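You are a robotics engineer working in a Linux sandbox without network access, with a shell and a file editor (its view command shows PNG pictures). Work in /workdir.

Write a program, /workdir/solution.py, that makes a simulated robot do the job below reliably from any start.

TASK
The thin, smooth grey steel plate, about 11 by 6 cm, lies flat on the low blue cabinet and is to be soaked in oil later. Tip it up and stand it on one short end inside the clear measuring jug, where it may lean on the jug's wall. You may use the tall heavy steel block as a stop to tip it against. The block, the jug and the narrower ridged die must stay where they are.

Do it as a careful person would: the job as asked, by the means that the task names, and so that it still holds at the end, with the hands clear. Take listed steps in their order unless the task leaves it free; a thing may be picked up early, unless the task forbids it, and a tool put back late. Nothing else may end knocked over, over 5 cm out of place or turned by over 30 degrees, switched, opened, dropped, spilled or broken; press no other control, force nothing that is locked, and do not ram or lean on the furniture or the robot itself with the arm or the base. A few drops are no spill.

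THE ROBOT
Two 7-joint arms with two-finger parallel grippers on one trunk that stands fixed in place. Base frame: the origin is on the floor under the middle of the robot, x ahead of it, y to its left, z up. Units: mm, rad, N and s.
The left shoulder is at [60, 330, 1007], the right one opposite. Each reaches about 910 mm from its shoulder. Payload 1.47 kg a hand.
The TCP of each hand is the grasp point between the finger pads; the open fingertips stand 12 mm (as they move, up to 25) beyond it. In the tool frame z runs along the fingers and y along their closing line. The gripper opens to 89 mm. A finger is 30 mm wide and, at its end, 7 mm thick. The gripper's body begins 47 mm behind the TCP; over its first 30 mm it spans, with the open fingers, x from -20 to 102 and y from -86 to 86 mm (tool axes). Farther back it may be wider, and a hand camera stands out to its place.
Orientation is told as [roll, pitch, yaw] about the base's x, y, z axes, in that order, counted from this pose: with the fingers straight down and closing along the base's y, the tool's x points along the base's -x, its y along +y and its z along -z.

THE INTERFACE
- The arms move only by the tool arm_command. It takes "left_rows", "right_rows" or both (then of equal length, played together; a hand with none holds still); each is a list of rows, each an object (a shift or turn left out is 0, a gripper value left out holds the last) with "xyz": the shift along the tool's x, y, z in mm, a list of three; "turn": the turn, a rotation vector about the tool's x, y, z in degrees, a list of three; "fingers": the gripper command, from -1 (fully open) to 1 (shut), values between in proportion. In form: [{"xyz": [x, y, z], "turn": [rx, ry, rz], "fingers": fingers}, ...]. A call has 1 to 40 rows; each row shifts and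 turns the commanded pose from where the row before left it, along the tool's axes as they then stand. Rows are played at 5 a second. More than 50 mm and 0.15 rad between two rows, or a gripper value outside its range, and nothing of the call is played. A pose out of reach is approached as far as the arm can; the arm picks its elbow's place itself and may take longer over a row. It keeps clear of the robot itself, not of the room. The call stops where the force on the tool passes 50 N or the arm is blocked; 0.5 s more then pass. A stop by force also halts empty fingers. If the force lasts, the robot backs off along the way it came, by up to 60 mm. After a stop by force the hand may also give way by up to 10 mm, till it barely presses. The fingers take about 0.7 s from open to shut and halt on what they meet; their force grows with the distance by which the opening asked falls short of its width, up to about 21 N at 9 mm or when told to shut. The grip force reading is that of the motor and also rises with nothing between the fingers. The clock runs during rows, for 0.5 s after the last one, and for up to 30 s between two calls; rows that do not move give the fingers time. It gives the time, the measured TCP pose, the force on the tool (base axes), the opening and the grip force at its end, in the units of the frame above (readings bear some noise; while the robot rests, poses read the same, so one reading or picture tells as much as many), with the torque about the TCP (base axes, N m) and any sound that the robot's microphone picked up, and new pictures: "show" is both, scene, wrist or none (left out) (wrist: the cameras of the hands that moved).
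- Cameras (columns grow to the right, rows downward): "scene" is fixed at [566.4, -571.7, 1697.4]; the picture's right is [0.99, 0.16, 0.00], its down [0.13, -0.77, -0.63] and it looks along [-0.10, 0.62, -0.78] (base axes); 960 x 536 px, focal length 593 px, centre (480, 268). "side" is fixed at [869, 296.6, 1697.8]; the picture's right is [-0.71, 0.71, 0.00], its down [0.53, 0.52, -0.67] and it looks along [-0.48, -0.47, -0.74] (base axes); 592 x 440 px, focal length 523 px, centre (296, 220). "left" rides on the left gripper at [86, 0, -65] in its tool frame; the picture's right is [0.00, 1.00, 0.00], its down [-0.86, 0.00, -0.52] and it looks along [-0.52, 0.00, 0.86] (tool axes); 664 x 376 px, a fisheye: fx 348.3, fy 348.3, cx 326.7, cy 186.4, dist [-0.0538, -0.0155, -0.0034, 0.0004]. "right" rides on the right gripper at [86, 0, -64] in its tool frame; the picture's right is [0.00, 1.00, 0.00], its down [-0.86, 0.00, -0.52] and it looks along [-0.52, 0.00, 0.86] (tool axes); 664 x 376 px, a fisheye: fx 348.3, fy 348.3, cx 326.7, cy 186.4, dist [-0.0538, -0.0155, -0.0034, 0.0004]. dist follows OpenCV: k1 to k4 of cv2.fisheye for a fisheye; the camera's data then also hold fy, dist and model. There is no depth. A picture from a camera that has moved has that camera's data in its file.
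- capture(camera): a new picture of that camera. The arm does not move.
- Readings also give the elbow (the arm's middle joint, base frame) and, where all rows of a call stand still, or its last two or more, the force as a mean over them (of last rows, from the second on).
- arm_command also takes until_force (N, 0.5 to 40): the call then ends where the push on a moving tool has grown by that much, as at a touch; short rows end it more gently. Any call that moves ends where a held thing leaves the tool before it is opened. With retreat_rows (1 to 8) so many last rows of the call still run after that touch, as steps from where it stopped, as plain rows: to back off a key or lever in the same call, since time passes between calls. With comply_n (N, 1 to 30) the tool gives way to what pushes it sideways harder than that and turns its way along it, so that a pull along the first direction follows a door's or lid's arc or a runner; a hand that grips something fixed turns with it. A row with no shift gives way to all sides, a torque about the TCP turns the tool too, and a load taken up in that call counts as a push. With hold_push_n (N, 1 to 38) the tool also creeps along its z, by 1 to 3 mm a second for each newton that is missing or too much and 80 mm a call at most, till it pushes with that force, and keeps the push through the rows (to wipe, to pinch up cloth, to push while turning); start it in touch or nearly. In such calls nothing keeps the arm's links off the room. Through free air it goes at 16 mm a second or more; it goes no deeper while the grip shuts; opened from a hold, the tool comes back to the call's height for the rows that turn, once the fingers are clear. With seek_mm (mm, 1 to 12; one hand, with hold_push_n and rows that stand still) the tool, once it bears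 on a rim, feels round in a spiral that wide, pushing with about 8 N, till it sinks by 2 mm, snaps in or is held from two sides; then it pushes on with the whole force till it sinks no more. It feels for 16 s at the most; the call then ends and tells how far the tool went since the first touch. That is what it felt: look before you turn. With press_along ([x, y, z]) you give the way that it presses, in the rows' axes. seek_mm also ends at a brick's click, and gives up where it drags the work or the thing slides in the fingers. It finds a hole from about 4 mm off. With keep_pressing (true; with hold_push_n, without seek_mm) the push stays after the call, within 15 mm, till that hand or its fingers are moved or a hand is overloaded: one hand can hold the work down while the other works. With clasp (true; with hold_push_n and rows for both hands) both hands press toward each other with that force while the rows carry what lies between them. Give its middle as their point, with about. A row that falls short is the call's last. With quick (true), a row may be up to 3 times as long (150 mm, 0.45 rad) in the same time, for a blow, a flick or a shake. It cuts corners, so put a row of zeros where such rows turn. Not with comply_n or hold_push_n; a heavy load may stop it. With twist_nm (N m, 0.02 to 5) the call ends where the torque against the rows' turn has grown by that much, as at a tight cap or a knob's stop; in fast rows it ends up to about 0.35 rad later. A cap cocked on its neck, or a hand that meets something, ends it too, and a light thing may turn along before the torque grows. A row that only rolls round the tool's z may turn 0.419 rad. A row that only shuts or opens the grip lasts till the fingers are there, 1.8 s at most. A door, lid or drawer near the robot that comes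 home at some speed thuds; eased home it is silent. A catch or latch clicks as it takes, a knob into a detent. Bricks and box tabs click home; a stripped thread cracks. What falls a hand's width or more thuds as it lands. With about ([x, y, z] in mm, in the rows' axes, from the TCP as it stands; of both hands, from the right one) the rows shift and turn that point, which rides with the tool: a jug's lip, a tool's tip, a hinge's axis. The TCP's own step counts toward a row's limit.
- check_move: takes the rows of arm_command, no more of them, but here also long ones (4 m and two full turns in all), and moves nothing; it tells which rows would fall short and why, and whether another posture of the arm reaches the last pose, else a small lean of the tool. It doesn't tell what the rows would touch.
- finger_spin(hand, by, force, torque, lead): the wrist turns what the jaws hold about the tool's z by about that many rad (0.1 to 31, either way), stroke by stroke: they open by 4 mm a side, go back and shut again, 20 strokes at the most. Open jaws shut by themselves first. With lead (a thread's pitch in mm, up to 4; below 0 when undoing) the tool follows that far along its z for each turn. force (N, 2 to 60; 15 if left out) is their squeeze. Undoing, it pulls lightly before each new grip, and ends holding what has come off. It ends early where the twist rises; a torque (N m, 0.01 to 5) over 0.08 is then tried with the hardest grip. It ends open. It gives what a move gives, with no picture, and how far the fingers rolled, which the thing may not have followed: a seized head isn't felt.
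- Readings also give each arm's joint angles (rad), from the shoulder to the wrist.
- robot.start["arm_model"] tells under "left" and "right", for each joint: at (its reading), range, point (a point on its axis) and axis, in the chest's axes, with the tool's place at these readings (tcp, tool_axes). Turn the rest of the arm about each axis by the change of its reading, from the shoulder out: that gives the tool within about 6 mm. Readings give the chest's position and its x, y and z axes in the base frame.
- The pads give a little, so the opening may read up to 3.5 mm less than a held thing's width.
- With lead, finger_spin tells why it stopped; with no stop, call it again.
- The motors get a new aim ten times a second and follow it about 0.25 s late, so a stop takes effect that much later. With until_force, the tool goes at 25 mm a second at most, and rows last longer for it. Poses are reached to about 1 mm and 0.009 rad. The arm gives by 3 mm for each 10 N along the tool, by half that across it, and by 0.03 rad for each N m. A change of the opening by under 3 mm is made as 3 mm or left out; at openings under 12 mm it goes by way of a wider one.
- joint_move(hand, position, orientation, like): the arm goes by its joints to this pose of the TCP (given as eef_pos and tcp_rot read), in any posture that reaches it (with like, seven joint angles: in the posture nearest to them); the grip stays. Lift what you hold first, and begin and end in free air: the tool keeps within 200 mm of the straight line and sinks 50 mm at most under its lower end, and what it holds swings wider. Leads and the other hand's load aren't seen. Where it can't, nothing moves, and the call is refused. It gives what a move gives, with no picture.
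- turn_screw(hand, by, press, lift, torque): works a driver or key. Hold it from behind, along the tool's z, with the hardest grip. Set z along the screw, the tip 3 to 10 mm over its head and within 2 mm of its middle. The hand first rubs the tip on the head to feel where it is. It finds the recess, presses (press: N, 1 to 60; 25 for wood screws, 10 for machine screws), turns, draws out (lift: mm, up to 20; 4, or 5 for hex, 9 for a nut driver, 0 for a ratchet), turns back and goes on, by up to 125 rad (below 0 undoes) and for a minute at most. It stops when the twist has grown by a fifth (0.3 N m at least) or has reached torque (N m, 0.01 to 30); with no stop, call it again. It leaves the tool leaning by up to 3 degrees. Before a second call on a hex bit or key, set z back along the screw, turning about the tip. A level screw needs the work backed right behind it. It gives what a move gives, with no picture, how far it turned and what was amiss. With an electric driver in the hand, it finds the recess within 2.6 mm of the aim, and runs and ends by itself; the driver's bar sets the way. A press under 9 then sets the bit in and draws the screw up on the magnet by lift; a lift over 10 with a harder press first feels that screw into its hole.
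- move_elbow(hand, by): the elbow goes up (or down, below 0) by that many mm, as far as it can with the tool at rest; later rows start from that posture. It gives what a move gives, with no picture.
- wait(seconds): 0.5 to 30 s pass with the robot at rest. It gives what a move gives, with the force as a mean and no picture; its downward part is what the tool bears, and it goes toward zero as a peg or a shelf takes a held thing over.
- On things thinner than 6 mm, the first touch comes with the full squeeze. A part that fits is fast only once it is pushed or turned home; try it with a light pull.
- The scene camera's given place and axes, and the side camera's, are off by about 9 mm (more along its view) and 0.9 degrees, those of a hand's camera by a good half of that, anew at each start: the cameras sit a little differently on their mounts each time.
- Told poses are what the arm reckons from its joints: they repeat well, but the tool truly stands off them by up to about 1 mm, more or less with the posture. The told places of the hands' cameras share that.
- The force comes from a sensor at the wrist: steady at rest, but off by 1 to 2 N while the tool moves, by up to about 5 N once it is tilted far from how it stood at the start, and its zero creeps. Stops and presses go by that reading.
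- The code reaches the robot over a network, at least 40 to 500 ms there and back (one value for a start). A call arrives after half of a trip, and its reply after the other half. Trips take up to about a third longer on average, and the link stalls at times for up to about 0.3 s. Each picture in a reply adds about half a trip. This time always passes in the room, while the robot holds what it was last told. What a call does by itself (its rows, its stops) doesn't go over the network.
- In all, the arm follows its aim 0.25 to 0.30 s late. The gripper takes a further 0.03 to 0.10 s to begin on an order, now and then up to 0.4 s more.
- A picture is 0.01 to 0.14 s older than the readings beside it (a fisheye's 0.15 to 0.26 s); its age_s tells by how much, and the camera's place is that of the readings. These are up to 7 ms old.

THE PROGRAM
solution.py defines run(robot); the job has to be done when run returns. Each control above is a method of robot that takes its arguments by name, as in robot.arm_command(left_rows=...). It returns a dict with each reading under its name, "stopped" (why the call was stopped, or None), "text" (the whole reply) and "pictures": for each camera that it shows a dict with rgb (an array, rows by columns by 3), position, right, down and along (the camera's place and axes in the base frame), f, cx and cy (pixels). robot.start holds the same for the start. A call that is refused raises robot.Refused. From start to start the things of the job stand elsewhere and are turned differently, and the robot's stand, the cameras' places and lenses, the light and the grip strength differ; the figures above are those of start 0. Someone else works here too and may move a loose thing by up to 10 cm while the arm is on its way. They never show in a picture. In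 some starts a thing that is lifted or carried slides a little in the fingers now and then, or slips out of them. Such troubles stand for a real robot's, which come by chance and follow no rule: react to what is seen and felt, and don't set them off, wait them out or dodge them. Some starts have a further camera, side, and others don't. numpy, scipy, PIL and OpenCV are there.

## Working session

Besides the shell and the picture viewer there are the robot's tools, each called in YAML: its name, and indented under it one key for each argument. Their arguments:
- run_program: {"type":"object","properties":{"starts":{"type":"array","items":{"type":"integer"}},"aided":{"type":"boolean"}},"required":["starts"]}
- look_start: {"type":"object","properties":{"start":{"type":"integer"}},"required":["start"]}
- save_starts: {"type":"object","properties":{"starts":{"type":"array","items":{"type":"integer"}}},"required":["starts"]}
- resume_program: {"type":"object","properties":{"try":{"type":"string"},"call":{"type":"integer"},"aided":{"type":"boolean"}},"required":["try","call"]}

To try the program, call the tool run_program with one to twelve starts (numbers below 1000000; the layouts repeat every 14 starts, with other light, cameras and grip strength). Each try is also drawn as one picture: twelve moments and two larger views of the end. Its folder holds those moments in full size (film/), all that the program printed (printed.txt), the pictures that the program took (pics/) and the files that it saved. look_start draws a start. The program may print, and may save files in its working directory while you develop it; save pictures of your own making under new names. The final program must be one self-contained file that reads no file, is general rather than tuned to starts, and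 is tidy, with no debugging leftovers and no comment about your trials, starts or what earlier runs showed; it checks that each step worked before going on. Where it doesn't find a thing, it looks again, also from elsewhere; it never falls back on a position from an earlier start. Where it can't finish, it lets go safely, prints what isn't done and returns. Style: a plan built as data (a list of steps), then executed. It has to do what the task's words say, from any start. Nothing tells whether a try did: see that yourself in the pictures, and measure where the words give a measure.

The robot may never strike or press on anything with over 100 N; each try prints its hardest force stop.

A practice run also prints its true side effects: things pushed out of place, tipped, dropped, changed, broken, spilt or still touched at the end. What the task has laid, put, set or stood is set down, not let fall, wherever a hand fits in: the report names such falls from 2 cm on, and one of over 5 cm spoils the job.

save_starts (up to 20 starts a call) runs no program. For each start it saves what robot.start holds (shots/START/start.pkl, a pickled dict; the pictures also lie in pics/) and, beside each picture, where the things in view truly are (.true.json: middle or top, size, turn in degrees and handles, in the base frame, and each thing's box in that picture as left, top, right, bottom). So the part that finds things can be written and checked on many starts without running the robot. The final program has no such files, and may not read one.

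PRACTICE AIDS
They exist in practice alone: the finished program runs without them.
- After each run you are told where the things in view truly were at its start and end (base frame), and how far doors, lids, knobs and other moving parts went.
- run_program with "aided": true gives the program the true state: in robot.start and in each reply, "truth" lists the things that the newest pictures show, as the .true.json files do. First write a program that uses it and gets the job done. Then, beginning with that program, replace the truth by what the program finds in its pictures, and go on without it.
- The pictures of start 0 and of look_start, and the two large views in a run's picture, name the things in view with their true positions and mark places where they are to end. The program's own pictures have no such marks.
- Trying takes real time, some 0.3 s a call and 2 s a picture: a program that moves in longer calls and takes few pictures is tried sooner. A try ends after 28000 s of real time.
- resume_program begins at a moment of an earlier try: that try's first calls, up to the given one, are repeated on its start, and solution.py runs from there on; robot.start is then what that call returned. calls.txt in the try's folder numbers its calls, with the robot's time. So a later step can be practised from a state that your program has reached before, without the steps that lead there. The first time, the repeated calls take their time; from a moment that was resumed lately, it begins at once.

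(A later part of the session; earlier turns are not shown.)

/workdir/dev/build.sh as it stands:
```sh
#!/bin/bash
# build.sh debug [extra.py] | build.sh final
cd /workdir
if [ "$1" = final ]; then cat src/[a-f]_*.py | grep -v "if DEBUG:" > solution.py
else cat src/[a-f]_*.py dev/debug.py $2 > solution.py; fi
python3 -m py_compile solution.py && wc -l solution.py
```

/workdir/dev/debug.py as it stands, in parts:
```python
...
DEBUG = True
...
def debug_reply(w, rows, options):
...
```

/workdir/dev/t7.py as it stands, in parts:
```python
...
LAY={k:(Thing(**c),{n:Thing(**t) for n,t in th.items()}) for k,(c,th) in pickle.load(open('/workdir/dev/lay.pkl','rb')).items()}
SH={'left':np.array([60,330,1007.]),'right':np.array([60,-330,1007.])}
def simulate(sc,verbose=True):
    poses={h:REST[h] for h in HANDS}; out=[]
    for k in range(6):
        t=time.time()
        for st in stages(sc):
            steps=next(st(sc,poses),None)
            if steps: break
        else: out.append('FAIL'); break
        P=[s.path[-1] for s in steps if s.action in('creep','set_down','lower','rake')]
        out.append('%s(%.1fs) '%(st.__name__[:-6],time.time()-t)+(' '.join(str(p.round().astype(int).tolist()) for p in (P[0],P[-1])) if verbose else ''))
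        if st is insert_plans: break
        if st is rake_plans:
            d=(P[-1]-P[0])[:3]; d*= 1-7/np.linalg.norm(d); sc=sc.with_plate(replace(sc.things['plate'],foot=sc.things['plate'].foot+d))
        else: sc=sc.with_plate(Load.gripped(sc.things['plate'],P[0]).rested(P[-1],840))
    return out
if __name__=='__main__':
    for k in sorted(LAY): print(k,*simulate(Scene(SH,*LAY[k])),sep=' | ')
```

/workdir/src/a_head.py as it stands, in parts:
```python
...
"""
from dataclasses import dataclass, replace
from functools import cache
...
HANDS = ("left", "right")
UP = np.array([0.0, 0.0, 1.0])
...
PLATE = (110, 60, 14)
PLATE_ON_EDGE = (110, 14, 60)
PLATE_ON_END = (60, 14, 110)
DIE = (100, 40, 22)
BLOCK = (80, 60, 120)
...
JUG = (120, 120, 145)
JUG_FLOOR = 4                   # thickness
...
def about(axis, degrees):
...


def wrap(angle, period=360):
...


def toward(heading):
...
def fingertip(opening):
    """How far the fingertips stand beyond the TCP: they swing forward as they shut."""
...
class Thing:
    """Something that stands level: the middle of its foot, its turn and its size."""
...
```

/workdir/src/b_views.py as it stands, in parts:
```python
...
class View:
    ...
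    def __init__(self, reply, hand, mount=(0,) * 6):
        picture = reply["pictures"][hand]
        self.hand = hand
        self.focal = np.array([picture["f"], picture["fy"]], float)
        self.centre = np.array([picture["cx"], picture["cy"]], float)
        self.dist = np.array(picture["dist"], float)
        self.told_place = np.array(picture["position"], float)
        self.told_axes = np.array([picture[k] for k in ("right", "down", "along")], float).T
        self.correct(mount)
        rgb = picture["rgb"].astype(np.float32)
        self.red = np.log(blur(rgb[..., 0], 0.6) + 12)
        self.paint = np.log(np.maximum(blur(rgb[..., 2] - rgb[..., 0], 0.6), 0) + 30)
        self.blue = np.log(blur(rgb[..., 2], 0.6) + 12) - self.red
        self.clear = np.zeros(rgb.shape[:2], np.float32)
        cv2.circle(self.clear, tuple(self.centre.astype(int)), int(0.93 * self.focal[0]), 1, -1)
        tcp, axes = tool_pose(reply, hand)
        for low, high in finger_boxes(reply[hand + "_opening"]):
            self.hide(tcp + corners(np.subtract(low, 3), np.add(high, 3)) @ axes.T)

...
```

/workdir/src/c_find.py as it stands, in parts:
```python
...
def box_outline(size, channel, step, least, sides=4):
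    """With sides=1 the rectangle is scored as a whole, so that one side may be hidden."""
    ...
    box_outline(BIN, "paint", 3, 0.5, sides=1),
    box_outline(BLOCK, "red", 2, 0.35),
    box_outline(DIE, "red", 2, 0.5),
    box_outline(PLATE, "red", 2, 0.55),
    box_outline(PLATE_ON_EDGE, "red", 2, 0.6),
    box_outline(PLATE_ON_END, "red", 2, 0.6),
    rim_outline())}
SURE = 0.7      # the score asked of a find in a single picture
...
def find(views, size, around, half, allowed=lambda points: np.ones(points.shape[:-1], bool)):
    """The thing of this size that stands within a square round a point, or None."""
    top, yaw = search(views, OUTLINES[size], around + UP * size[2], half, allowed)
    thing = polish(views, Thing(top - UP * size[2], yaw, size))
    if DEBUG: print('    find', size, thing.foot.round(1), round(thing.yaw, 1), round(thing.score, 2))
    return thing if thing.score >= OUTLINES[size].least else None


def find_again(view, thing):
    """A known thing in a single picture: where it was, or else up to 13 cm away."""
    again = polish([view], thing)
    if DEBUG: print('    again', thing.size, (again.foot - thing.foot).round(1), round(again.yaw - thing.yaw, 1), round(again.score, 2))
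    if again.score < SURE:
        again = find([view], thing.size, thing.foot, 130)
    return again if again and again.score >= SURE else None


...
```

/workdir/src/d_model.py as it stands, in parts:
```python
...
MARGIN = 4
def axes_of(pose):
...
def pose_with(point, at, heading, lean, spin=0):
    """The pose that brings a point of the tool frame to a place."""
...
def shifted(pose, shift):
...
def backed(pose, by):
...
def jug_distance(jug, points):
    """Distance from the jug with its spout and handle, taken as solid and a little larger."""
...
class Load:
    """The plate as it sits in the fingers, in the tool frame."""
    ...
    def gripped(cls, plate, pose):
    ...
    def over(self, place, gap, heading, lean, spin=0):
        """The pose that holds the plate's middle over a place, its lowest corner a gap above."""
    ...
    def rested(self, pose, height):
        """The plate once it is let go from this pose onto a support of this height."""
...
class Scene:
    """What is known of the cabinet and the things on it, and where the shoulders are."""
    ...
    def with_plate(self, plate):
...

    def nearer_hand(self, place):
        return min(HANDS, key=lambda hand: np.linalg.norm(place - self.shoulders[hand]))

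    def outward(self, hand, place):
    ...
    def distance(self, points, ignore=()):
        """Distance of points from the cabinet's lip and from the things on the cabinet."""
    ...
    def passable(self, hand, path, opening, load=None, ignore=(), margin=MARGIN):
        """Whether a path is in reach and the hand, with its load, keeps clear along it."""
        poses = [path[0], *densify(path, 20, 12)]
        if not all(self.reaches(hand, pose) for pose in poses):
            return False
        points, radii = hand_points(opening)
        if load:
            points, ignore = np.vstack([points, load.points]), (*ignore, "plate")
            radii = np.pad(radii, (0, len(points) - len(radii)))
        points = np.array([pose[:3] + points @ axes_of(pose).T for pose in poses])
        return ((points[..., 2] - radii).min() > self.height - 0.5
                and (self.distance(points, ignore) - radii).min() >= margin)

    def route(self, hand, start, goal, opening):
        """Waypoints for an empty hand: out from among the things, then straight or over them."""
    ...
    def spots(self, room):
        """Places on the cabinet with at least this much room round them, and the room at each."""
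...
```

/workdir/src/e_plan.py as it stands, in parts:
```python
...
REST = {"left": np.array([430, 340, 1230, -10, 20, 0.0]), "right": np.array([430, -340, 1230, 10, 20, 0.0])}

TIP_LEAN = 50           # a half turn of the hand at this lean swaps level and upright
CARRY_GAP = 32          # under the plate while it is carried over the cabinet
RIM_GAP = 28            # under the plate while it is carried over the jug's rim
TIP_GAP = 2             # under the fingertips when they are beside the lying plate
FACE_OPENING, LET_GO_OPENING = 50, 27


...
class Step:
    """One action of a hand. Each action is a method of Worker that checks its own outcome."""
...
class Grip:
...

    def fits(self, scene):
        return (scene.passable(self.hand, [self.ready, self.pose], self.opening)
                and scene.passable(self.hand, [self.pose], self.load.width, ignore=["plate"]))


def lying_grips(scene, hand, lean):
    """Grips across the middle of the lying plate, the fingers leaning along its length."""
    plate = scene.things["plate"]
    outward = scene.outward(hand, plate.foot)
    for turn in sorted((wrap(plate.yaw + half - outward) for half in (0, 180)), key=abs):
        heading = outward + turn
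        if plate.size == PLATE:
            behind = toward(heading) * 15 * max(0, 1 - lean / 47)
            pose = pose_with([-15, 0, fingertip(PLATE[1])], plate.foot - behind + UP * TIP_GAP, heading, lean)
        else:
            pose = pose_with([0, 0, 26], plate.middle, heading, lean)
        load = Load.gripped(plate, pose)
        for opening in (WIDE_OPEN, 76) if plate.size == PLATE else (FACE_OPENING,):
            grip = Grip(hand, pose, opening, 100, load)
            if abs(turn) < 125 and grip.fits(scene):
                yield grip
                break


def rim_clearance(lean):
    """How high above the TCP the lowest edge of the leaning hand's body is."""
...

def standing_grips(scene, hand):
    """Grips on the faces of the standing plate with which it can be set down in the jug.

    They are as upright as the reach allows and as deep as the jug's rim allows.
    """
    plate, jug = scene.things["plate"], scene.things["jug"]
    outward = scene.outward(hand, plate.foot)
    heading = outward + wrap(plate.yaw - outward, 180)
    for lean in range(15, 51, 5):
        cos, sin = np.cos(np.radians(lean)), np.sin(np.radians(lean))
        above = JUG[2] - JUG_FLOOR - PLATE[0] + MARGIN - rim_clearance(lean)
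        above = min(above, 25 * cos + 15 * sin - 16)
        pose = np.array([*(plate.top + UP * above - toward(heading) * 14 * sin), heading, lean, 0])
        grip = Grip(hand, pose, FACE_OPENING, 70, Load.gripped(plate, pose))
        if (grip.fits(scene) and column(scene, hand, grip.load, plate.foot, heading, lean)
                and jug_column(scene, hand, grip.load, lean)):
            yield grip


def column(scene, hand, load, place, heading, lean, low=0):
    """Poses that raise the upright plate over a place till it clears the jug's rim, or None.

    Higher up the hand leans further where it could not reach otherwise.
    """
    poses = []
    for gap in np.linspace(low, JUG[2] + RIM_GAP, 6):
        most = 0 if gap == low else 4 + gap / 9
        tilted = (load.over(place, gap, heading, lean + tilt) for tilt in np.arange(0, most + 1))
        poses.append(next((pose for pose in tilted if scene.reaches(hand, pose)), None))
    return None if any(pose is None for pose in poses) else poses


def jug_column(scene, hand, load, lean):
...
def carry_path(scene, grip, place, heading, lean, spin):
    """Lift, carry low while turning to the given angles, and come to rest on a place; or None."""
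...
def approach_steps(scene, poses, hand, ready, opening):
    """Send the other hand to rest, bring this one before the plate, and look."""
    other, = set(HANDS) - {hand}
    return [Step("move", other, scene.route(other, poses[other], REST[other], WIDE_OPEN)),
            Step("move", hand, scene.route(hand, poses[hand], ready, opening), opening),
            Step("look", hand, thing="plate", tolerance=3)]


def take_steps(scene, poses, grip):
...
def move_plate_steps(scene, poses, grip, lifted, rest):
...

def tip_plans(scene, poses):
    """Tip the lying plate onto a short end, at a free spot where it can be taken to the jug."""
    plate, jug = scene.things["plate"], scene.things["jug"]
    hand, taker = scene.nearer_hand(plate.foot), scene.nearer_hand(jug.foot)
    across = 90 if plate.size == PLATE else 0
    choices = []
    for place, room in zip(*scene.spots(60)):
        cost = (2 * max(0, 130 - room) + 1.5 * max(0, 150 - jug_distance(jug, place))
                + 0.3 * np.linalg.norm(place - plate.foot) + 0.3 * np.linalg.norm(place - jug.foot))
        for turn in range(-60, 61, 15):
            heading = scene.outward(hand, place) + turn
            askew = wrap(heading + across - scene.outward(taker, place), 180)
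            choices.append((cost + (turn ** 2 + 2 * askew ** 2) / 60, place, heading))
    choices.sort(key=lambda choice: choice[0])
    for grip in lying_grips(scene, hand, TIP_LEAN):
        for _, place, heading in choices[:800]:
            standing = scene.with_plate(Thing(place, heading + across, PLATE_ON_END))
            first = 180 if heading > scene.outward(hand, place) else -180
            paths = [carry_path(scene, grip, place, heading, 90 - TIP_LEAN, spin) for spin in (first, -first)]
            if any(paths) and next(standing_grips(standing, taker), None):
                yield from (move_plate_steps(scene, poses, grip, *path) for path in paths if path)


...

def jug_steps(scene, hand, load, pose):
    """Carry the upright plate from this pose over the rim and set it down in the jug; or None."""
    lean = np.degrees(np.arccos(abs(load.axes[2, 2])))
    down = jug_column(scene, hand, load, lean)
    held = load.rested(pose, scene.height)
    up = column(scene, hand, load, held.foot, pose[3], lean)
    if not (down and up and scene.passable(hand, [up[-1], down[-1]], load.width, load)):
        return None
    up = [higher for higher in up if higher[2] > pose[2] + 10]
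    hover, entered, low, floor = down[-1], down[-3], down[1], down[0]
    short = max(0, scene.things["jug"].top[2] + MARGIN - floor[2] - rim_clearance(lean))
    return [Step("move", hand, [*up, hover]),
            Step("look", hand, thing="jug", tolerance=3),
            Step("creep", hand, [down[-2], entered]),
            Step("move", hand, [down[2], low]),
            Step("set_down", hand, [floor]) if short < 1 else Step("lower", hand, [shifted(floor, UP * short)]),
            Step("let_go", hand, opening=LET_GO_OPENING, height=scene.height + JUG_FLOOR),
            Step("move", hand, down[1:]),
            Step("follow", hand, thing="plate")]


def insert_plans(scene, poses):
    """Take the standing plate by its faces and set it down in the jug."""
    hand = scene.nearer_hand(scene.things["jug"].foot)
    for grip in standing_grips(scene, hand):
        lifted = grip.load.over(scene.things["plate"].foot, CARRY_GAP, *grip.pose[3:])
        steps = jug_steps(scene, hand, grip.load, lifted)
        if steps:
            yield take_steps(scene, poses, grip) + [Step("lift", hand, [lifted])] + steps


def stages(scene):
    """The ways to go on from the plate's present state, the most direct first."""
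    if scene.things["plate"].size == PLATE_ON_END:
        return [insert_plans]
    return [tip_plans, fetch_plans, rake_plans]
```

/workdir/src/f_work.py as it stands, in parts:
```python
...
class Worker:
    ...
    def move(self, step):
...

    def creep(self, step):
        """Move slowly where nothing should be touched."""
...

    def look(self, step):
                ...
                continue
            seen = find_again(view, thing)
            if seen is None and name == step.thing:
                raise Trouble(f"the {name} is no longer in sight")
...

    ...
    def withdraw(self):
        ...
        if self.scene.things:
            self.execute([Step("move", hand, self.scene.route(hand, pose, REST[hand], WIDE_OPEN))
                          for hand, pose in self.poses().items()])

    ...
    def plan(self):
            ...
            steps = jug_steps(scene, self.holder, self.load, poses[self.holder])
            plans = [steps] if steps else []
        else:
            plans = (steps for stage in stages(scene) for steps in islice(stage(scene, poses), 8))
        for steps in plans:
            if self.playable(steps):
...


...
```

```bash
cd /workdir && python3 - <<'E'
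import re
def sub(f,a,b,n=1):
    s=open(f).read(); assert s.count(a)>=1,(f,a); open(f,'w').write(s.replace(a,b) if n==0 else s.replace(a,b,n))
sub('src/b_views.py','''        self.clear = np.zeros''','''        self.steel = 0.7 * self.red - 0.45 * self.blue
        self.clear = np.zeros''')
sub('src/c_find.py','''    box_outline(BLOCK, "red", 2, 0.35),
    box_outline(DIE, "red", 2, 0.5),
    box_outline(PLATE, "red", 2, 0.55),
    box_outline(PLATE_ON_EDGE, "red", 2, 0.6),
    box_outline(PLATE_ON_END, "red", 2, 0.6),''','''    box_outline(BLOCK, "steel", 2, 0.35),
    box_outline(DIE, "steel", 2, 0.5),
    box_outline(PLATE, "steel", 2, 0.55),
    box_outline(PLATE_ON_EDGE, "steel", 2, 0.65),
    box_outline(PLATE_ON_END, "steel", 2, 0.7),''')
sub('src/d_model.py','''    def nearer_hand(self, place):
        return min(HANDS, key=lambda hand: np.linalg.norm(place - self.shoulders[hand]))
''','''    def stretch(self, hand, place):
        return np.hypot(*(place - self.shoulders[hand])[:2])

    def hands_for(self, place):
        """Both hands, the one with the nearer shoulder first."""
        return sorted(HANDS, key=lambda hand: self.stretch(hand, place))
''')
sub('src/d_model.py','''        points = np.array([pose[:3] + points @ axes_of(pose).T for pose in poses])
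''','''        points = np.array([pose[:3] + points @ axes_of(pose).T for pose in poses])
        forearm = points[:, radii > 0] + 45 * UP - 90 * toward(self.outward(hand, path[-1][:3]))
        points, radii = np.hstack([points, forearm]), np.append(radii, radii[radii > 0])
''')
s=open('src/e_plan.py').read()
a=s.index('def standing_grips'); b=s.index('def column')
s=s[:a]+'''def standing_grips(scene, hands=HANDS):
    """Grips on the faces of the standing plate with which it can be set down in the jug.

    They are as upright as the reach allows and as deep as the jug's rim allows.
    """
    plate, jug = scene.things["plate"], scene.things["jug"]
    for lean, hand in product(range(15, 51, 5), hands):
        outward = scene.outward(hand, plate.foot)
        heading = outward + wrap(plate.yaw - outward, 180)
        cos, sin = np.cos(np.radians(lean)), np.sin(np.radians(lean))
        above = JUG[2] - JUG_FLOOR - PLATE[0] + MARGIN - rim_clearance(lean)
        above = min(above, 25 * cos + 15 * sin - 16)
        pose = np.array([*(plate.top + UP * above - toward(heading) * 14 * sin), heading, lean, 0])
        grip = Grip(hand, pose, FACE_OPENING, 70, Load.gripped(plate, pose))
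        if (column(scene, hand, grip.load, plate.foot, heading, lean) and grip.fits(scene)
                and jug_column(scene, hand, grip.load, lean)):
            yield grip


'''+s[b:]
a=s.index('def tip_plans'); b=s.index('def jug_steps')
s=s[:a]+'''def tip_plans(scene, poses, hand):
    """Tip the lying plate onto a short end, at a free spot where it can be taken to the jug."""
    plate, jug = scene.things["plate"], scene.things["jug"]
    across = 90 if plate.size == PLATE else 0
    choices = []
    for (place, room), taker in product(zip(*scene.spots(60)), HANDS):
        strain = sum(max(0, scene.stretch(*reach) - EASY_STRETCH)
                     for reach in ((hand, place), (taker, place), (taker, jug.foot)))
        cost = (2 * max(0, 130 - room) + 1.5 * max(0, 150 - jug_distance(jug, place)) + 1.5 * strain
                + 0.3 * np.linalg.norm(place - plate.foot) + 0.3 * np.linalg.norm(place - jug.foot))
        for turn in range(-60, 61, 15):
            heading = scene.outward(hand, place) + turn
            askew = wrap(heading + across - scene.outward(taker, place), 180)
            choices.append((cost + (turn ** 2 + askew ** 2) / 60, place, heading, taker))
    choices.sort(key=lambda choice: choice[0])
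    for grip in lying_grips(scene, hand, TIP_LEAN):
        for _, place, heading, taker in choices[:1000]:
            standing = scene.with_plate(Thing(place, heading + across, PLATE_ON_END))
            first = 180 if heading > scene.outward(hand, place) else -180
            paths = [carry_path(scene, grip, place, heading, 90 - TIP_LEAN, spin) for spin in (first, -first)]
            if any(paths) and next(standing_grips(standing, [taker]), None):
                yield from (move_plate_steps(scene, poses, grip, *path) for path in paths if path)


def fetch_plans(scene, poses, hand):
    """Lay the plate down again at a free spot where the grip for tipping it fits."""
    plate = scene.things["plate"]
    places, rooms = scene.spots(75)
    strains = [max(0, scene.stretch(hand, place) - EASY_STRETCH) for place in places]
    costs = 2 * np.maximum(0, 130 - rooms) + 0.5 * np.linalg.norm(places - plate.foot, axis=1) + strains
    for lean in (20, 30, 40, 60):
        for grip, place, turn in product(lying_grips(scene, hand, lean), places[costs.argsort()], (0, 30, -30, 60, -60)):
            heading = scene.outward(hand, place) + turn
            laid = scene.with_plate(Thing(place, heading, plate.size))
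            path = next(lying_grips(laid, hand, TIP_LEAN, 12), None) and carry_path(scene, grip, place, heading, lean, 0)
            if path:
                yield move_plate_steps(scene, poses, grip, *path)


def rake_plans(scene, poses, hand):
    """Draw a plate that no grip fits into the open, with the fingertips behind it."""
    plate, opening = scene.things["plate"], 30
    outward = scene.outward(hand, plate.foot)
    sides = sorted(range(4), key=lambda side: abs(wrap(plate.yaw + 90 * side - outward)))
    for pull, side, lean in product((70, 35), sides, range(15, 56, 10)):
        heading = outward + wrap(plate.yaw + 90 * side - outward)
        hook = plate.size[side % 2] / 2 + min(plate.size[2], 30) * np.tan(np.radians(lean))
        behind, end = (pose_with([-15, 0, fingertip(opening)], plate.foot + toward(heading) * by + UP * TIP_GAP,
                                 heading, lean) for by in (hook + 7, hook - pull))
        above = shifted(behind, UP * 45)
        ready = backed(above, 70)
        drawn = replace(plate, foot=plate.foot - toward(heading) * pull)
        outline = drawn.middle + Load(0, about("z", drawn.yaw), drawn.size).points
        if (scene.distance(outline, ignore=["plate"]).min() > 10
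                and scene.passable(hand, [ready, above, behind], opening)
                and scene.passable(hand, [behind, end], opening, ignore=["plate"])):
            clear = shifted(end, toward(heading) * 8 + UP * 45)
            yield approach_steps(scene, poses, hand, ready, opening) + [
                Step("move", hand, [above]),
                Step("creep", hand, [behind]),
                Step("rake", hand, [end]),
                Step("move", hand, [clear, backed(clear, 70)]),
                Step("follow", hand, thing="plate")]


'''+s[b:]
a=s.index('def insert_plans')
s=s[:a]+'''def insert_plans(scene, poses):
    """Take the standing plate by its faces and set it down in the jug."""
    for grip in standing_grips(scene, scene.hands_for(scene.things["jug"].foot)):
        lifted = grip.load.over(scene.things["plate"].foot, CARRY_GAP, *grip.pose[3:])
        steps = jug_steps(scene, grip.hand, grip.load, lifted)
        if steps:
            yield take_steps(scene, poses, grip) + [Step("lift", grip.hand, [lifted])] + steps


def plans(scene, poses):
    """Lists of steps that go on from the plate's present state, the most direct first."""
    plate = scene.things["plate"]
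    if plate.size == PLATE_ON_END:
        yield from insert_plans(scene, poses)
    else:
        for stage, hand in product((tip_plans, fetch_plans, rake_plans), scene.hands_for(plate.foot)):
            yield from islice(stage(scene, poses, hand), 8)
'''
s=s.replace('''def lying_grips(scene, hand, lean):''','''def lying_grips(scene, hand, lean, margin=MARGIN):''')
s=s.replace('''and grip.fits(scene):
                yield grip
                break''','''and grip.fits(scene, margin):
                yield grip
                break''')
s=s.replace('''    def fits(self, scene):
        return (scene.passable(self.hand, [self.ready, self.pose], self.opening)
                and scene.passable(self.hand, [self.pose], self.load.width, ignore=["plate"]))''','''    def fits(self, scene, margin=MARGIN):
        return all(scene.passable(self.hand, [self.ready, self.pose], opening, ignore=["plate"], margin=margin)
                   for opening in (self.opening, self.load.width))''')
s=s.replace('''FACE_OPENING, LET_GO_OPENING = 50, 27
''','''EASY_STRETCH = 700      # from the shoulder, seen from above, up to which a hand can stay steep
FACE_OPENING, LET_GO_OPENING = 50, 27
''')
open('src/e_plan.py','w').write(s)
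sub('src/f_work.py','''            plans = [steps] if steps else []
        else:
            plans = (steps for stage in stages(scene) for steps in islice(stage(scene, poses), 8))
        for steps in plans:''','''            choices = [steps] if steps else []
        else:
            choices = plans(scene, poses)
        for steps in choices:''')
s=open('dev/t7.py').read()
a=s.index('def simulate')
s=s[:a]+'''def simulate(sc,verbose=True):
    poses={h:REST[h] for h in HANDS}; out=[]
    for k in range(6):
        t=time.time()
        steps=next(plans(sc,poses),None)
        if not steps: out.append('FAIL(%.1fs)'%(time.time()-t)); break
        P=[s.path[-1] for s in steps if s.action in('creep','set_down','lower','rake')]
        name='insert' if sc.things['plate'].size==PLATE_ON_END else 'rake' if any(s.action=='rake' for s in steps) else 'tip' if abs(P[-1][5])>90 else 'fetch'
        if any(s.action=='lower' for s in steps): name+='LOWER'
        out.append('%s-%s(%.1fs) '%(name,steps[-1].hand[0],time.time()-t)+(' '.join(str(p.round().astype(int).tolist()) for p in (P[0],P[-1])) if verbose else str(int(P[0][4]))))
        if name.startswith('insert'): break
        if name=='rake':
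            d=(P[-1]-P[0])[:3]; d*= 1-7/np.linalg.norm(d); sc=sc.with_plate(replace(sc.things['plate'],foot=sc.things['plate'].foot+d))
        else: sc=sc.with_plate(Load.gripped(sc.things['plate'],P[0]).rested(P[-1],840))
    return out
if __name__=='__main__':
    for k in sorted(LAY): print(k,*simulate(Scene(SH,*LAY[k])),sep=' | ')
'''
open('dev/t7.py','w').write(s)
E
dev/build.sh debug && time python3 dev/t7.py
```

```text
1112 solution.py
0 | fetch-r(0.1s) [737, -203, 867, -34, 20, 0] [743, -155, 867, 14, 20, 0] | tip-r(0.1s) [739, -157, 867, 14, 50, 0] [735, -172, 901, 59, 40, 180] | insert-r(0.0s) [742, -153, 945, -31, 15, 0] [535, 27, 949, 37, 15, 0]
1 | tip-r(0.1s) [722, -151, 867, -64, 50, 0] [651, -9, 901, 44, 40, 180] | insert-l(0.0s) [662, 8, 945, -46, 15, 0] [721, 254, 949, -7, 15, 0]
2 | tip-r(0.1s) [749, -100, 867, 68, 50, 0] [612, 60, 901, 51, 40, 180] | insert-l(0.0s) [622, 77, 945, -39, 15, 0] [802, 302, 949, -2, 15, 0]
3 | fetch-r(0.1s) [783, -154, 867, -20, 20, 0] [724, -86, 867, 50, 20, 0] | tip-r(0.1s) [721, -90, 867, 50, 50, 0] [716, -123, 901, 64, 40, 180] | insert-r(0.0s) [722, -103, 945, -26, 15, 0] [574, 38, 949, 36, 15, 0]
4 | tip-r(0.1s) [733, -94, 867, -4, 50, 0] [581, -19, 901, 46, 40, 180] | insert-l(0.0s) [592, -2, 945, -44, 15, 0] [774, 178, 949, -12, 15, 0]
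5 | fetch-r(0.1s) [707, -130, 867, -10, 20, 0] [724, -116, 867, 48, 20, 0] | tip-r(0.1s) [721, -120, 867, 48, 50, 0] [716, -133, 901, 63, 40, 180] | insert-r(0.0s) [722, -113, 945, -27, 15, 0] [498, -2, 949, 37, 15, 0]
6 | rake-r(0.1s) [807, -124, 871, 35, 25, 0] [773, -148, 871, 35, 25, 0] | fetch-r(0.1s) [739, -170, 867, -55, 20, 0] [723, -135, 867, 16, 20, 0] | tip-r(0.1s) [719, -137, 867, 16, 50, 0] [513, 9, 901, 52, 40, 180] | insert-l(0.0s) [522, 27, 945, -38, 15, 0] [685, 89, 949, -21, 15, 0]
7 | tip-r(0.1s) [782, -148, 867, 46, 50, 0] [531, -40, 901, 47, 40, 180] | insert-l(0.0s) [542, -23, 945, -43, 15, 0] [755, 59, 949, -21, 15, 0]
8 | tip-r(0.5s) [761, -155, 867, 72, 50, 0] [492, -40, 901, 49, 40, 180] | insert-l(0.0s) [502, -23, 945, -41, 15, 0] [684, 57, 949, -24, 15, 0]
9 | tip-r(0.1s) [695, -152, 867, 0, 50, 0] [632, 40, 901, 48, 40, 180] | insert-l(0.1s) [641, 59, 951, -42, 25, 0] [846, 233, 955, -7, 25, 0]
10 | tip-r(0.1s) [703, -106, 867, 81, 50, 0] [512, -10, 901, 51, 40, 180] | insert-l(0.0s) [522, 7, 945, -39, 15, 0] [664, 155, 949, -16, 15, 0]
11 | fetch-r(0.1s) [679, -106, 867, -57, 20, 0] [703, -76, 867, 22, 20, 0] | tip-r(0.1s) [699, -77, 867, 22, 50, 0] [650, -28, 901, 43, 40, 180] | insert-l(0.0s) [662, -11, 948, -47, 20, 0] [807, 210, 952, -9, 20, 0]
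12 | fetch-l(0.1s) [738, -136, 868, -64, 40, 0] [661, -25, 868, 0, 40, 0] | tip-r(0.1s) [659, -25, 867, 0, 50, 0] [651, -19, 901, 43, 40, 180] | insert-l(0.0s) [663, -2, 945, -47, 15, 0] [653, 231, 949, -10, 15, 0]
13 | tip-r(0.1s) [756, -111, 867, 58, 50, 0] [531, -40, 901, 47, 40, 180] | insert-l(0.0s) [542, -23, 945, -43, 15, 0] [723, 125, 949, -17, 15, 0]
real	0m3.550s
user	0m3.561s
sys	0m0.099s
```

```bash
cd /workdir && cat > dev/sub.py <<'E'
def sub(f,a,b):
    f='/workdir/src/'+f
    s=open(f).read(); assert s.count(a)==1,(f,s.count(a),a); open(f,'w').write(s.replace(a,b))
def between(f,a,b,new):
    f='/workdir/src/'+f
    s=open(f).read(); i=s.index(a); j=s.index(b,i) if b else len(s); open(f,'w').write(s[:i]+new+s[j:])
E
python3 - <<'E'
exec(open('/workdir/dev/sub.py').read())
sub('e_plan.py','''        return all(scene.passable(self.hand, [self.ready, self.pose], opening, ignore=["plate"], margin=margin)
                   for opening in (self.opening, self.load.width))''','''        return (scene.passable(self.hand, [self.ready, self.pose], self.opening, margin=margin)
                and scene.passable(self.hand, [self.pose], self.load.width, ignore=["plate"]))''')
sub('e_plan.py','''TIP_LEAN, 12), None)''','''TIP_LEAN, 10), None)''')
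sub('e_plan.py','''    return [Step("move", other, scene.route(''','''    return [Step("rest", other, scene.route(''')
sub('e_plan.py','''
TIP_LEAN = 50''','''POSTURE = [0.6, -0.4, -0.4, 1.8, 0, 1.5, 0]     # joint angles at rest: the elbow up, far from all limits

TIP_LEAN = 50''')
sub('f_work.py','''    def creep(self, step):''','''    def rest(self, step):
        """Move to the place of rest, and unwind the arm there if it has wound up."""
        self.move(step)
        hand = step.hand
        if np.abs(np.subtract(self.reply[hand + "_joint angles"], POSTURE)).max() > 1:
            with suppress(self.robot.Refused):
                self.reply = self.robot.joint_move(hand=hand, position=self.reply[hand + "_eef_pos"],
                                                   orientation=self.reply[hand + "_tcp_rot"], like=POSTURE)
                if DEBUG: debug_reply(self, {hand: []}, {})

    def creep(self, step):''')
sub('f_work.py','''[Step("move", hand, self.scene.route(hand, pose, REST''','''[Step("rest", hand, self.scene.route(hand, pose, REST''')
sub('a_head.py','''from dataclasses''','''from contextlib import suppress
from dataclasses''')
sub('c_find.py','''def find_again(view, thing):
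    """A known thing in a single picture: where it was, or else up to 13 cm away."""''','''def find_again(view, thing, least=SURE):
    """A known thing in a single picture: where it was, or else up to 13 cm away."""''')
sub('c_find.py','''    return again if again and again.score >= SURE else None''','''    return again if again and again.score >= least else None''')
sub('f_work.py','''            seen = find_again(view, thing)
''','''            seen = find_again(view, thing, SURE if name == step.thing else SURE + 0.1)
''')
sub('c_find.py','''    if DEBUG: print('    find', size''','''    if DEBUG: thing.score > 0.4 and print('    find', size''')
sub('c_find.py','''    if DEBUG: print('    again', thing''','''    if DEBUG: again.score and print('    again', thing''')
E
dev/build.sh debug && time python3 dev/t7.py | cut -c1-200 | grep -v "^[0-9]* | tip"
```

```text
1124 solution.py
0 | fetch-r(0.1s) [737, -203, 867, -34, 20, 0] [743, -155, 867, 14, 20, 0] | tip-r(0.1s) [739, -157, 867, 14, 50, 0] [735, -172, 901, 59, 40, 180] | insert-r(0.0s) [742, -153, 945, -31, 15, 0] [535, 2
3 | fetch-r(0.1s) [783, -154, 867, -20, 20, 0] [723, -86, 867, 20, 20, 0] | tip-r(0.1s) [719, -87, 867, 20, 50, 0] [716, -123, 901, 64, 40, 180] | insert-r(0.0s) [722, -103, 945, -26, 15, 0] [574, 38,
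5 | fetch-r(0.2s) [707, -130, 867, -10, 20, 0] [724, -116, 867, 48, 20, 0] | tip-r(0.1s) [721, -120, 867, 48, 50, 0] [716, -133, 901, 63, 40, 180] | insert-r(0.0s) [722, -113, 945, -27, 15, 0] [498, -
6 | rake-r(0.2s) [807, -124, 871, 35, 25, 0] [773, -148, 871, 35, 25, 0] | fetch-r(0.1s) [739, -170, 867, -55, 20, 0] [723, -135, 867, 16, 20, 0] | tip-r(0.1s) [719, -137, 867, 16, 50, 0] [513, 9, 901
11 | fetch-r(0.1s) [679, -106, 867, -57, 20, 0] [703, -76, 867, 22, 20, 0] | tip-r(0.1s) [699, -77, 867, 22, 50, 0] [650, -28, 901, 43, 40, 180] | insert-l(0.0s) [662, -11, 948, -47, 20, 0] [807, 210,
12 | fetch-l(0.2s) [738, -136, 868, -64, 40, 0] [661, -25, 868, 0, 40, 0] | tip-r(0.1s) [659, -25, 867, 0, 50, 0] [651, -19, 901, 43, 40, 180] | insert-l(0.0s) [663, -2, 945, -47, 15, 0] [653, 231, 94
real	0m3.862s
user	0m3.900s
sys	0m0.128s
```

run_program:
  starts: [9,0,12,6]
  aided: true

```text
start 9: the program ran to its end; ended at 315 s after 135 calls; force stops 0; side effects: none; picture: runs/008_start9/film.png
truly, at the start (base frame, mm): steel plate middle [701.0, -152.0, 847.0], turned 180.0 degrees; oil jug middle [849.0, 246.0, 912.0], turned 101.0 degrees; rolling die middle [526.0, -85.0, 851.0], turned -3.0 degrees
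truly, at the end (base frame, mm): steel plate middle [644.0, 55.0, 895.0], turned 48.0 degrees; oil jug middle [849.0, 246.0, 912.0], turned 101.0 degrees; steel block middle [520.0, 220.0, 900.0], turned 0.0 degrees
truly, parts that move: roller cabinet dies drawer slides from 0 (shut) to 360 (open) mm: 0 at the start, 0 to 0 on the way, 0 at the end
-2.1, 1.5, 0.1, 1.4, -0.1]   
   > 288.2 r 7 [540.6, -129.3, 1170.3] F [-0.3, -0.5, -0.2] op 88.8 q [1.8, 0.6, -1.9, 1.6, 0.7, 1.5, -0.4]   
   > 289.4 l 2 [539.5, 149.3, 1220.0] F [-0.3, -0.6, -0.2] op 88.8 q [2.3, 0.1, -2.1, 1.5, 0.1, 1.4, -0.1]  ([644.0, 55.0, 895.0], 48.0, 90) 
   > 289.4 r 2 [540.6, -129.2, 1170.3] F [-0.3, -0.4, -0.1] op 88.8 q [1.8, 0.6, -1.9, 1.6, 0.7, 1.5, -0.4]  ([644.0, 55.0, 895.0], 48.0, 90) 
    find (624, 580, 14) [723.7  75.  840.9] 180.0 0.67
    find (120, 120, 145) [851.2 232.4 840.9] 101.1 0.73
    find (80, 60, 120) [520.  219.3 840.9] 0.7 0.46
    find (100, 40, 22) [526.9 -85.1 840.9] 177.2 0.88
    find (136, 266, 75) [953.7 -38.  840.9] 0.0 0.78
    find (60, 14, 110) [644.2  54.7 840.9] 139.1 0.9
  check every row is in reach
 step rest right [[430, -340, 1230, 10, 20, 0]]
   > 294.5 r 8 [430.2, -340.9, 1229.6] F [-0.2, -0.5, -0.3] op 88.8 q [2.0, 0.7, -2.6, 1.8, 0.6, 1.7, -0.7]   
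   > 298.0 r 0 [430.1, -341.3, 1229.6] F [-0.3, -0.3, -0.3] op 88.8 q [0.5, -0.6, -0.3, 1.9, -0.2, 1.5, -0.0]   
 step move left [[617, 78, 1015, -41, 25, 0]]
   > 300.3 l 8 [617.4, 78.7, 1014.9] F [-0.8, -0.7, -0.2] op 50.7 q [2.6, -0.3, -2.1, 1.8, -0.2, 0.7, -0.2]   
 step look left []
   > 301.5 l 2 [617.3, 78.6, 1014.9] F [-0.8, -0.7, -0.2] op 50.7 q [2.6, -0.3, -2.1, 1.8, -0.2, 0.7, -0.2]  ([644.0, 55.0, 895.0], 48.0, 90) 
    again (100, 40, 22) [1.7 1.2 0. ] 0.6 0.93
    again (60, 14, 110) [2.1 0.5 0. ] 0.1 0.91
 step move left [[621, 75, 1006, -41, 25, 0]]
   > 303.1 l 3 [621.0, 74.8, 1005.8] F [-0.9, -0.6, -0.3] op 50.7 q [2.6, -0.3, -2.1, 1.8, -0.2, 0.7, -0.2]   
 step creep left [[640, 59, 952, -41, 25, 0]]
   > 306.2 l 6 [639.3, 58.3, 951.7] F [-0.5, -0.6, -0.1] op 50.7 q [2.8, -0.5, -2.2, 1.8, -0.4, 0.6, -0.0]   
 step look left []
   > 307.4 l 2 [639.2, 58.3, 952.1] F [-0.9, -0.6, -0.3] op 50.7 q [2.8, -0.5, -2.2, 1.8, -0.4, 0.6, -0.0]  ([644.0, 55.0, 895.0], 48.0, 90) 
    again (100, 40, 22) [2.  1.6 0. ] 0.8 0.94
    again (60, 14, 110) [ 4.9 -0.7  0. ] -2.0 0.55
    find (60, 14, 110) [622.7 -50.3 840.9] 93.9 0.5
Looking again: the plate is no longer in sight.
 step rest left [[430, 340, 1230, -10, 20, 0]]
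   > 311.1 l 13 [430.9, 341.5, 1229.5] F [-0.2, -0.6, 0.1] op 50.7 q [2.3, 0.6, -2.7, 1.9, 0.4, 1.6, -0.6]   
   > 315.0 l 0 [430.0, 341.4, 1229.8] F [-0.2, -0.8, -0.2] op 50.7 q [0.5, -0.6, -0.3, 1.9, -0.2, 1.5, -0.0]   
 step rest right [[430, -340, 1230, 10, 20, 0]]
Not done: the plate does not stand in the jug.

start 0: the program ran to its end; ended at 108 s after 51 calls; force stops 0; side effects: none; picture: runs/008_start0/film.png
truly, at the start (base frame, mm): steel plate middle [738.0, -204.0, 847.0], turned -34.0 degrees; oil jug middle [524.0, 32.0, 912.0], turned 167.0 degrees; steel block middle [520.0, 170.0, 900.0], turned 0.0 degrees
truly, at the end (base frame, mm): steel plate middle [536.0, 27.0, 899.0], turned 26.0 degrees; oil jug middle [524.0, 32.0, 912.0], turned 167.0 degrees; steel block middle [520.0, 170.0, 900.0], turned 0.0 degrees
truly, parts that move: roller cabinet dies drawer slides from 0 (shut) to 360 (open) mm: 0 at the start, 0 to 0 on the way, 0 at the end; roller cabinet keys drawer slides from 0 (shut) to 360 (open) mm: 0 at the start, 0 to 0 on the way, 0 at the end
.7 r 2 [742.3, -152.2, 944.7] F [-0.1, -0.4, -0.3] op 50.9 q [0.3, 0.7, 0.0, 1.1, -0.2, 1.1, 0.9]  ([744.0, -156.0, 895.0], -121.0, 90) 
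    again (60, 14, 110) [-2.  -2.4  0. ] 0.5 0.76
 step grip right []
   > 83.4 r 1 [742.1, -152.4, 944.7] F [-0.7, -0.9, 0.1] op 13.9 q [0.3, 0.7, 0.0, 1.1, -0.2, 1.1, 0.9]   
 step lift right [[742, -152, 976, -31, 15, 0]]
   > 85.1 r 5 [742.5, -151.6, 975.6] F [0.0, -0.5, -7.5] op 13.9 q [0.3, 0.8, 0.0, 1.0, -0.2, 1.2, 0.9]   
 step move right [[535, 28, 1117, 37, 15, 0]]
   > 89.8 r 20 [533.4, 26.8, 1118.1] F [0.1, -0.2, -7.3] op 13.9 q [0.4, 0.2, 0.3, 1.5, -0.1, 1.2, 0.0]   
 step look right []
   > 90.9 r 2 [533.5, 26.7, 1118.1] F [0.2, -0.4, -7.4] op 13.9 q [0.4, 0.2, 0.3, 1.5, -0.1, 1.2, 0.0]  ([536.0, 27.0, 1068.0], 15.0, 90) 
    again (120, 120, 145) [ 0.  -0.6  0. ] 0.4 0.94
    again (80, 60, 120) [-0.  -0.3  0. ] 0.0 0.96
    again (100, 40, 22) [-0.7 -1.3  0. ] -0.4 0.85
    find (136, 266, 75) [825.7 -78.9 839.5] 178.4 0.6
 step creep right [[535, 28, 1050, 37, 15, 0]]
   > 94.5 r 8 [534.0, 27.1, 1049.1] F [0.0, -0.2, -7.4] op 13.9 q [0.4, 0.2, 0.3, 1.7, -0.1, 1.0, 0.0]   
 step move right [[535, 28, 982, 37, 15, 0]]
   > 96.4 r 6 [535.4, 28.2, 982.9] F [0.2, -0.3, -7.3] op 13.9 q [0.4, 0.2, 0.3, 1.8, -0.1, 0.9, 0.1]   
 step set_down right [[535, 28, 948, 37, 15, 0]]
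   > 99.2 r 11 [534.4, 27.7, 951.1] F [0.1, -0.4, -5.1] op 13.9 q [0.4, 0.3, 0.2, 1.9, -0.1, 0.8, 0.1] stopped in row 11 (right hand): the force on the tool changed by as much as was asked; the commanded pose now   
   > 100.5 r 3 [534.6, 27.8, 951.1] F [0.0, -0.4, -5.2] op 13.9 q [0.4, 0.3, 0.2, 1.9, -0.1, 0.8, 0.1] stopped in row 3 (right hand): the force on the tool changed by as much as was asked; the commanded pose now l  
 step let_go right []
   > 101.5 r 1 [534.6, 27.9, 951.5] F [0.5, -0.1, 0.4] op 26.8 q [0.4, 0.3, 0.2, 1.9, -0.1, 0.8, 0.1]   
 step move right [[535, 28, 1117, 37, 15, 0]]
   > 103.7 r 7 [533.9, 26.3, 1116.4] F [0.2, -0.4, -0.4] op 26.8 q [0.4, 0.2, 0.3, 1.5, -0.1, 1.2, 0.0]   
 step follow right []
   > 104.8 r 2 [533.9, 26.3, 1116.0] F [0.3, -0.4, -0.3] op 26.8 q [0.4, 0.2, 0.3, 1.5, -0.1, 1.2, 0.0]  ([536.0, 27.0, 899.0], 26.0, 90) 
    again (60, 14, 110) [-2.2 -3.   0. ] 1.1 0.74
 step rest left [[430, 340, 1230, -10, 20, 0]]
 step rest right [[430, -340, 1230, 10, 20, 0]]
   > 108.0 r 12 [430.7, -339.7, 1231.3] F [0.2, -0.5, -0.2] op 26.8 q [0.1, -0.5, -0.1, 1.9, -0.0, 1.4, -0.2]   
The plate stands in the jug.

start 12: the program ran to its end; ended at 317 s after 154 calls; force stops 0; side effects: none; picture: runs/008_start12/film.png
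truly, at the start (base frame, mm): steel plate middle [740.0, -140.0, 847.0], turned -64.0 degrees; oil jug middle [655.0, 244.0, 912.0], turned 96.0 degrees
truly, at the end (base frame, mm): steel plate middle [664.0, -7.0, 895.0], turned -164.0 degrees; oil jug middle [655.0, 244.0, 912.0], turned 96.0 degrees; steel block middle [520.0, 220.0, 900.0], turned 0.0 degrees
truly, parts that move: roller cabinet dies drawer slides from 0 (shut) to 360 (open) mm: 0 at the start, 0 to 0 on the way, 0 at the end; roller cabinet keys drawer slides from 0 (shut) to 360 (open) mm: 0 at the start, 0 to 0 on the way, 0 at the end
-1.1, 1.4, -1.0, 1.8, 0.6]   
   > 293.0 r 7 [539.8, -130.2, 1169.8] F [-0.3, -0.2, -0.3] op 88.8 q [1.8, 0.6, -2.0, 1.6, 0.7, 1.5, -0.4]   
   > 294.0 l 2 [540.4, 149.8, 1219.7] F [0.6, 0.0, 0.1] op 88.8 q [2.3, -0.8, -1.1, 1.4, -1.0, 1.8, 0.6]  ([664.0, -7.0, 895.0], -164.0, 90) 
   > 294.0 r 2 [539.8, -130.2, 1169.9] F [-0.2, -0.2, -0.3] op 88.8 q [1.8, 0.6, -2.0, 1.6, 0.7, 1.5, -0.4]  ([664.0, -7.0, 895.0], -164.0, 90) 
    find (624, 580, 14) [723.9  75.1 840.4] 180.2 0.63
    find (120, 120, 145) [655.1 228.2 840.4] 96.7 0.75
    find (80, 60, 120) [519.9 218.8 840.4] -0.0 0.46
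    find (100, 40, 22) [490.1 -85.4 840.4] 177.1 0.85
    find (136, 266, 75) [952.9 -38.9 840.4] 0.0 0.8
    find (60, 14, 110) [663.2  -7.  840.4] 106.6 0.9
  check every row is in reach
 step rest right [[430, -340, 1230, 10, 20, 0]]
   > 298.8 r 8 [429.1, -339.8, 1231.2] F [-0.3, 0.0, -0.1] op 88.8 q [2.0, 0.7, -2.6, 1.8, 0.6, 1.7, -0.7]   
   > 302.1 r 0 [428.8, -340.2, 1231.5] F [-0.3, -0.1, 0.1] op 88.8 q [0.5, -0.6, -0.3, 1.9, -0.2, 1.5, -0.0]   
 step move left [[657, 14, 1013, -73, 15, 0]]
   > 304.8 l 10 [655.8, 14.1, 1011.0] F [0.6, -0.5, 0.0] op 50.8 q [2.9, -1.2, -1.5, 1.1, -1.1, 1.6, -0.4]   
 step look left []
   > 305.8 l 2 [655.9, 14.3, 1011.0] F [0.2, -0.4, 0.2] op 50.8 q [2.9, -1.2, -1.5, 1.1, -1.1, 1.6, -0.4]  ([664.0, -7.0, 895.0], -164.0, 90) 
    again (100, 40, 22) [ 1.2 -0.5  0. ] 0.6 0.94
    again (60, 14, 110) [ 1.2 -1.6  0. ] -0.1 0.79
 step move left [[658, 11, 1003, -73, 15, 0]]
   > 307.2 l 3 [658.3, 11.6, 1003.8] F [0.7, -0.4, 0.3] op 50.8 q [2.9, -1.2, -1.5, 1.1, -1.1, 1.6, -0.4]   
 step creep left [[662, -4, 945, -73, 15, 0]]
   > 310.3 l 7 [661.8, -3.8, 945.2] F [0.7, -0.1, 0.0] op 50.8 q [2.9, -1.3, -1.5, 1.2, -1.2, 1.5, -0.3]   
 step look left []
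   > 311.3 l 2 [661.8, -3.8, 945.5] F [0.7, -0.2, 0.1] op 50.8 q [2.9, -1.3, -1.5, 1.2, -1.2, 1.5, -0.3]  ([664.0, -7.0, 895.0], -164.0, 90) 
    again (100, 40, 22) [ 1.4 -0.7  0. ] 0.5 0.95
    again (60, 14, 110) [ 1.4 -3.5  0. ] 1.8 0.65
    find (60, 14, 110) [587.6 -73.6 840.4] 2.0 0.6
Looking again: the plate is no longer in sight.
 step rest left [[430, 340, 1230, -10, 20, 0]]
   > 315.0 l 14 [428.7, 339.8, 1228.3] F [0.6, -0.3, 0.2] op 50.8 q [1.6, -1.1, -0.6, 1.8, -0.9, 1.9, 0.6]   
   > 317.1 l 0 [429.1, 339.7, 1228.0] F [0.7, -0.1, 0.2] op 50.8 q [0.5, -0.6, -0.3, 1.9, -0.2, 1.5, -0.0]   
 step rest right [[430, -340, 1230, 10, 20, 0]]
Not done: the plate does not stand in the jug.

start 6: the program ran to its end; ended at 383 s after 158 calls; force stops 0; side effects: none; picture: runs/008_start6/film.png
truly, at the start (base frame, mm): steel plate middle [769.0, -151.0, 847.0], turned 125.0 degrees; oil jug middle [683.0, 75.0, 912.0], turned -113.0 degrees; steel block middle [520.0, 170.0, 900.0], turned 0.0 degrees; rolling die middle [478.0, -135.0, 851.0], turned -3.0 degrees
truly, at the end (base frame, mm): steel plate middle [525.0, 25.0, 895.0], turned 50.0 degrees; oil jug middle [683.0, 75.0, 912.0], turned -113.0 degrees; steel block middle [520.0, 170.0, 900.0], turned 0.0 degrees; rolling die middle [478.0, -135.0, 851.0], turned -3.0 degrees
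truly, parts that move: roller cabinet dies drawer slides from 0 (shut) to 360 (open) mm: 0 at the start, 0 to 0 on the way, 0 at the end
-2.1, 1.5, 0.1, 1.4, -0.1]   
   > 354.1 r 7 [539.7, -129.3, 1169.7] F [0.5, -0.3, 0.1] op 88.9 q [1.8, 0.6, -1.9, 1.6, 0.7, 1.5, -0.4]   
   > 355.3 l 2 [539.7, 150.2, 1220.6] F [-0.2, 0.1, -0.4] op 88.9 q [2.4, 0.1, -2.1, 1.5, 0.1, 1.4, -0.1]  ([525.0, 25.0, 895.0], 50.0, 90) 
   > 355.3 r 2 [539.7, -129.3, 1169.6] F [0.5, -0.3, 0.0] op 88.9 q [1.8, 0.6, -1.9, 1.6, 0.7, 1.5, -0.4]  ([525.0, 25.0, 895.0], 50.0, 90) 
    find (624, 580, 14) [726.3  23.4 840.1] 180.0 0.67
    find (120, 120, 145) [689.7  87.4 840.1] 247.2 0.92
    find (80, 60, 120) [521.  168.8 840.1] -0.0 0.54
    find (100, 40, 22) [ 478.6 -136.3  840.1] 177.0 0.9
    find (136, 266, 75) [956.3 -90.7 840.1] -0.0 0.73
    find (60, 14, 110) [525.8  24.  840.1] 139.9 0.87
  check every row is in reach
 step rest right [[430, -340, 1230, 10, 20, 0]]
   > 360.5 r 8 [429.9, -341.1, 1230.4] F [0.2, 0.0, -0.1] op 88.9 q [2.0, 0.7, -2.6, 1.8, 0.6, 1.7, -0.7]   
   > 365.1 r 0 [429.8, -341.2, 1230.5] F [0.8, -0.1, -0.1] op 88.9 q [0.5, -0.6, -0.3, 1.9, -0.2, 1.5, -0.0]   
 step move left [[509, 38, 1012, -40, 15, 0]]
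   > 367.5 l 8 [510.0, 37.3, 1012.7] F [-0.2, 0.3, -0.1] op 50.8 q [2.5, -0.0, -1.9, 2.0, 0.0, 0.9, -0.1]   
 step look left []
   > 368.7 l 2 [510.1, 37.4, 1012.9] F [-0.2, 0.2, -0.2] op 50.8 q [2.5, -0.0, -1.9, 2.0, 0.0, 0.9, -0.1]  ([525.0, 25.0, 895.0], 50.0, 90) 
    again (100, 40, 22) [-1.   0.9  0. ] -0.1 0.96
    again (60, 14, 110) [-1.1  0.6  0. ] -0.1 0.87
 step move left [[511, 36, 1003, -40, 15, 0]]
   > 370.4 l 3 [511.5, 36.3, 1002.3] F [-0.1, 0.3, -0.3] op 50.8 q [2.5, -0.1, -1.9, 2.0, -0.1, 0.9, -0.1]   
 step creep left [[523, 26, 945, -40, 15, 0]]
   > 373.6 l 6 [522.7, 26.6, 944.6] F [-0.1, 0.0, -0.2] op 50.8 q [2.7, -0.3, -2.0, 2.0, -0.3, 0.7, 0.1]   
 step look left []
   > 374.8 l 2 [522.8, 26.6, 944.9] F [-0.1, 0.1, -0.3] op 50.8 q [2.7, -0.3, -2.0, 2.0, -0.3, 0.7, 0.1]  ([525.0, 25.0, 895.0], 50.0, 90) 
    again (100, 40, 22) [-1.1  0.2  0. ] -0.1 0.96
    again (60, 14, 110) [-0.7 -0.3  0. ] -2.0 0.32
    find (60, 14, 110) [575.9  94.8 840.1] 98.1 0.52
Looking again: the plate is no longer in sight.
 step rest left [[430, 340, 1230, -10, 20, 0]]
   > 378.6 l 13 [429.2, 339.2, 1231.7] F [-0.2, 0.0, -0.4] op 50.8 q [2.4, 0.6, -2.8, 1.9, 0.4, 1.5, -0.5]   
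   > 382.5 l 0 [429.0, 339.4, 1231.9] F [-0.1, 0.2, -0.2] op 50.8 q [0.5, -0.6, -0.3, 1.9, -0.2, 1.5, -0.0]   
 step rest right [[430, -340, 1230, 10, 20, 0]]
Not done: the plate does not stand in the jug.
```

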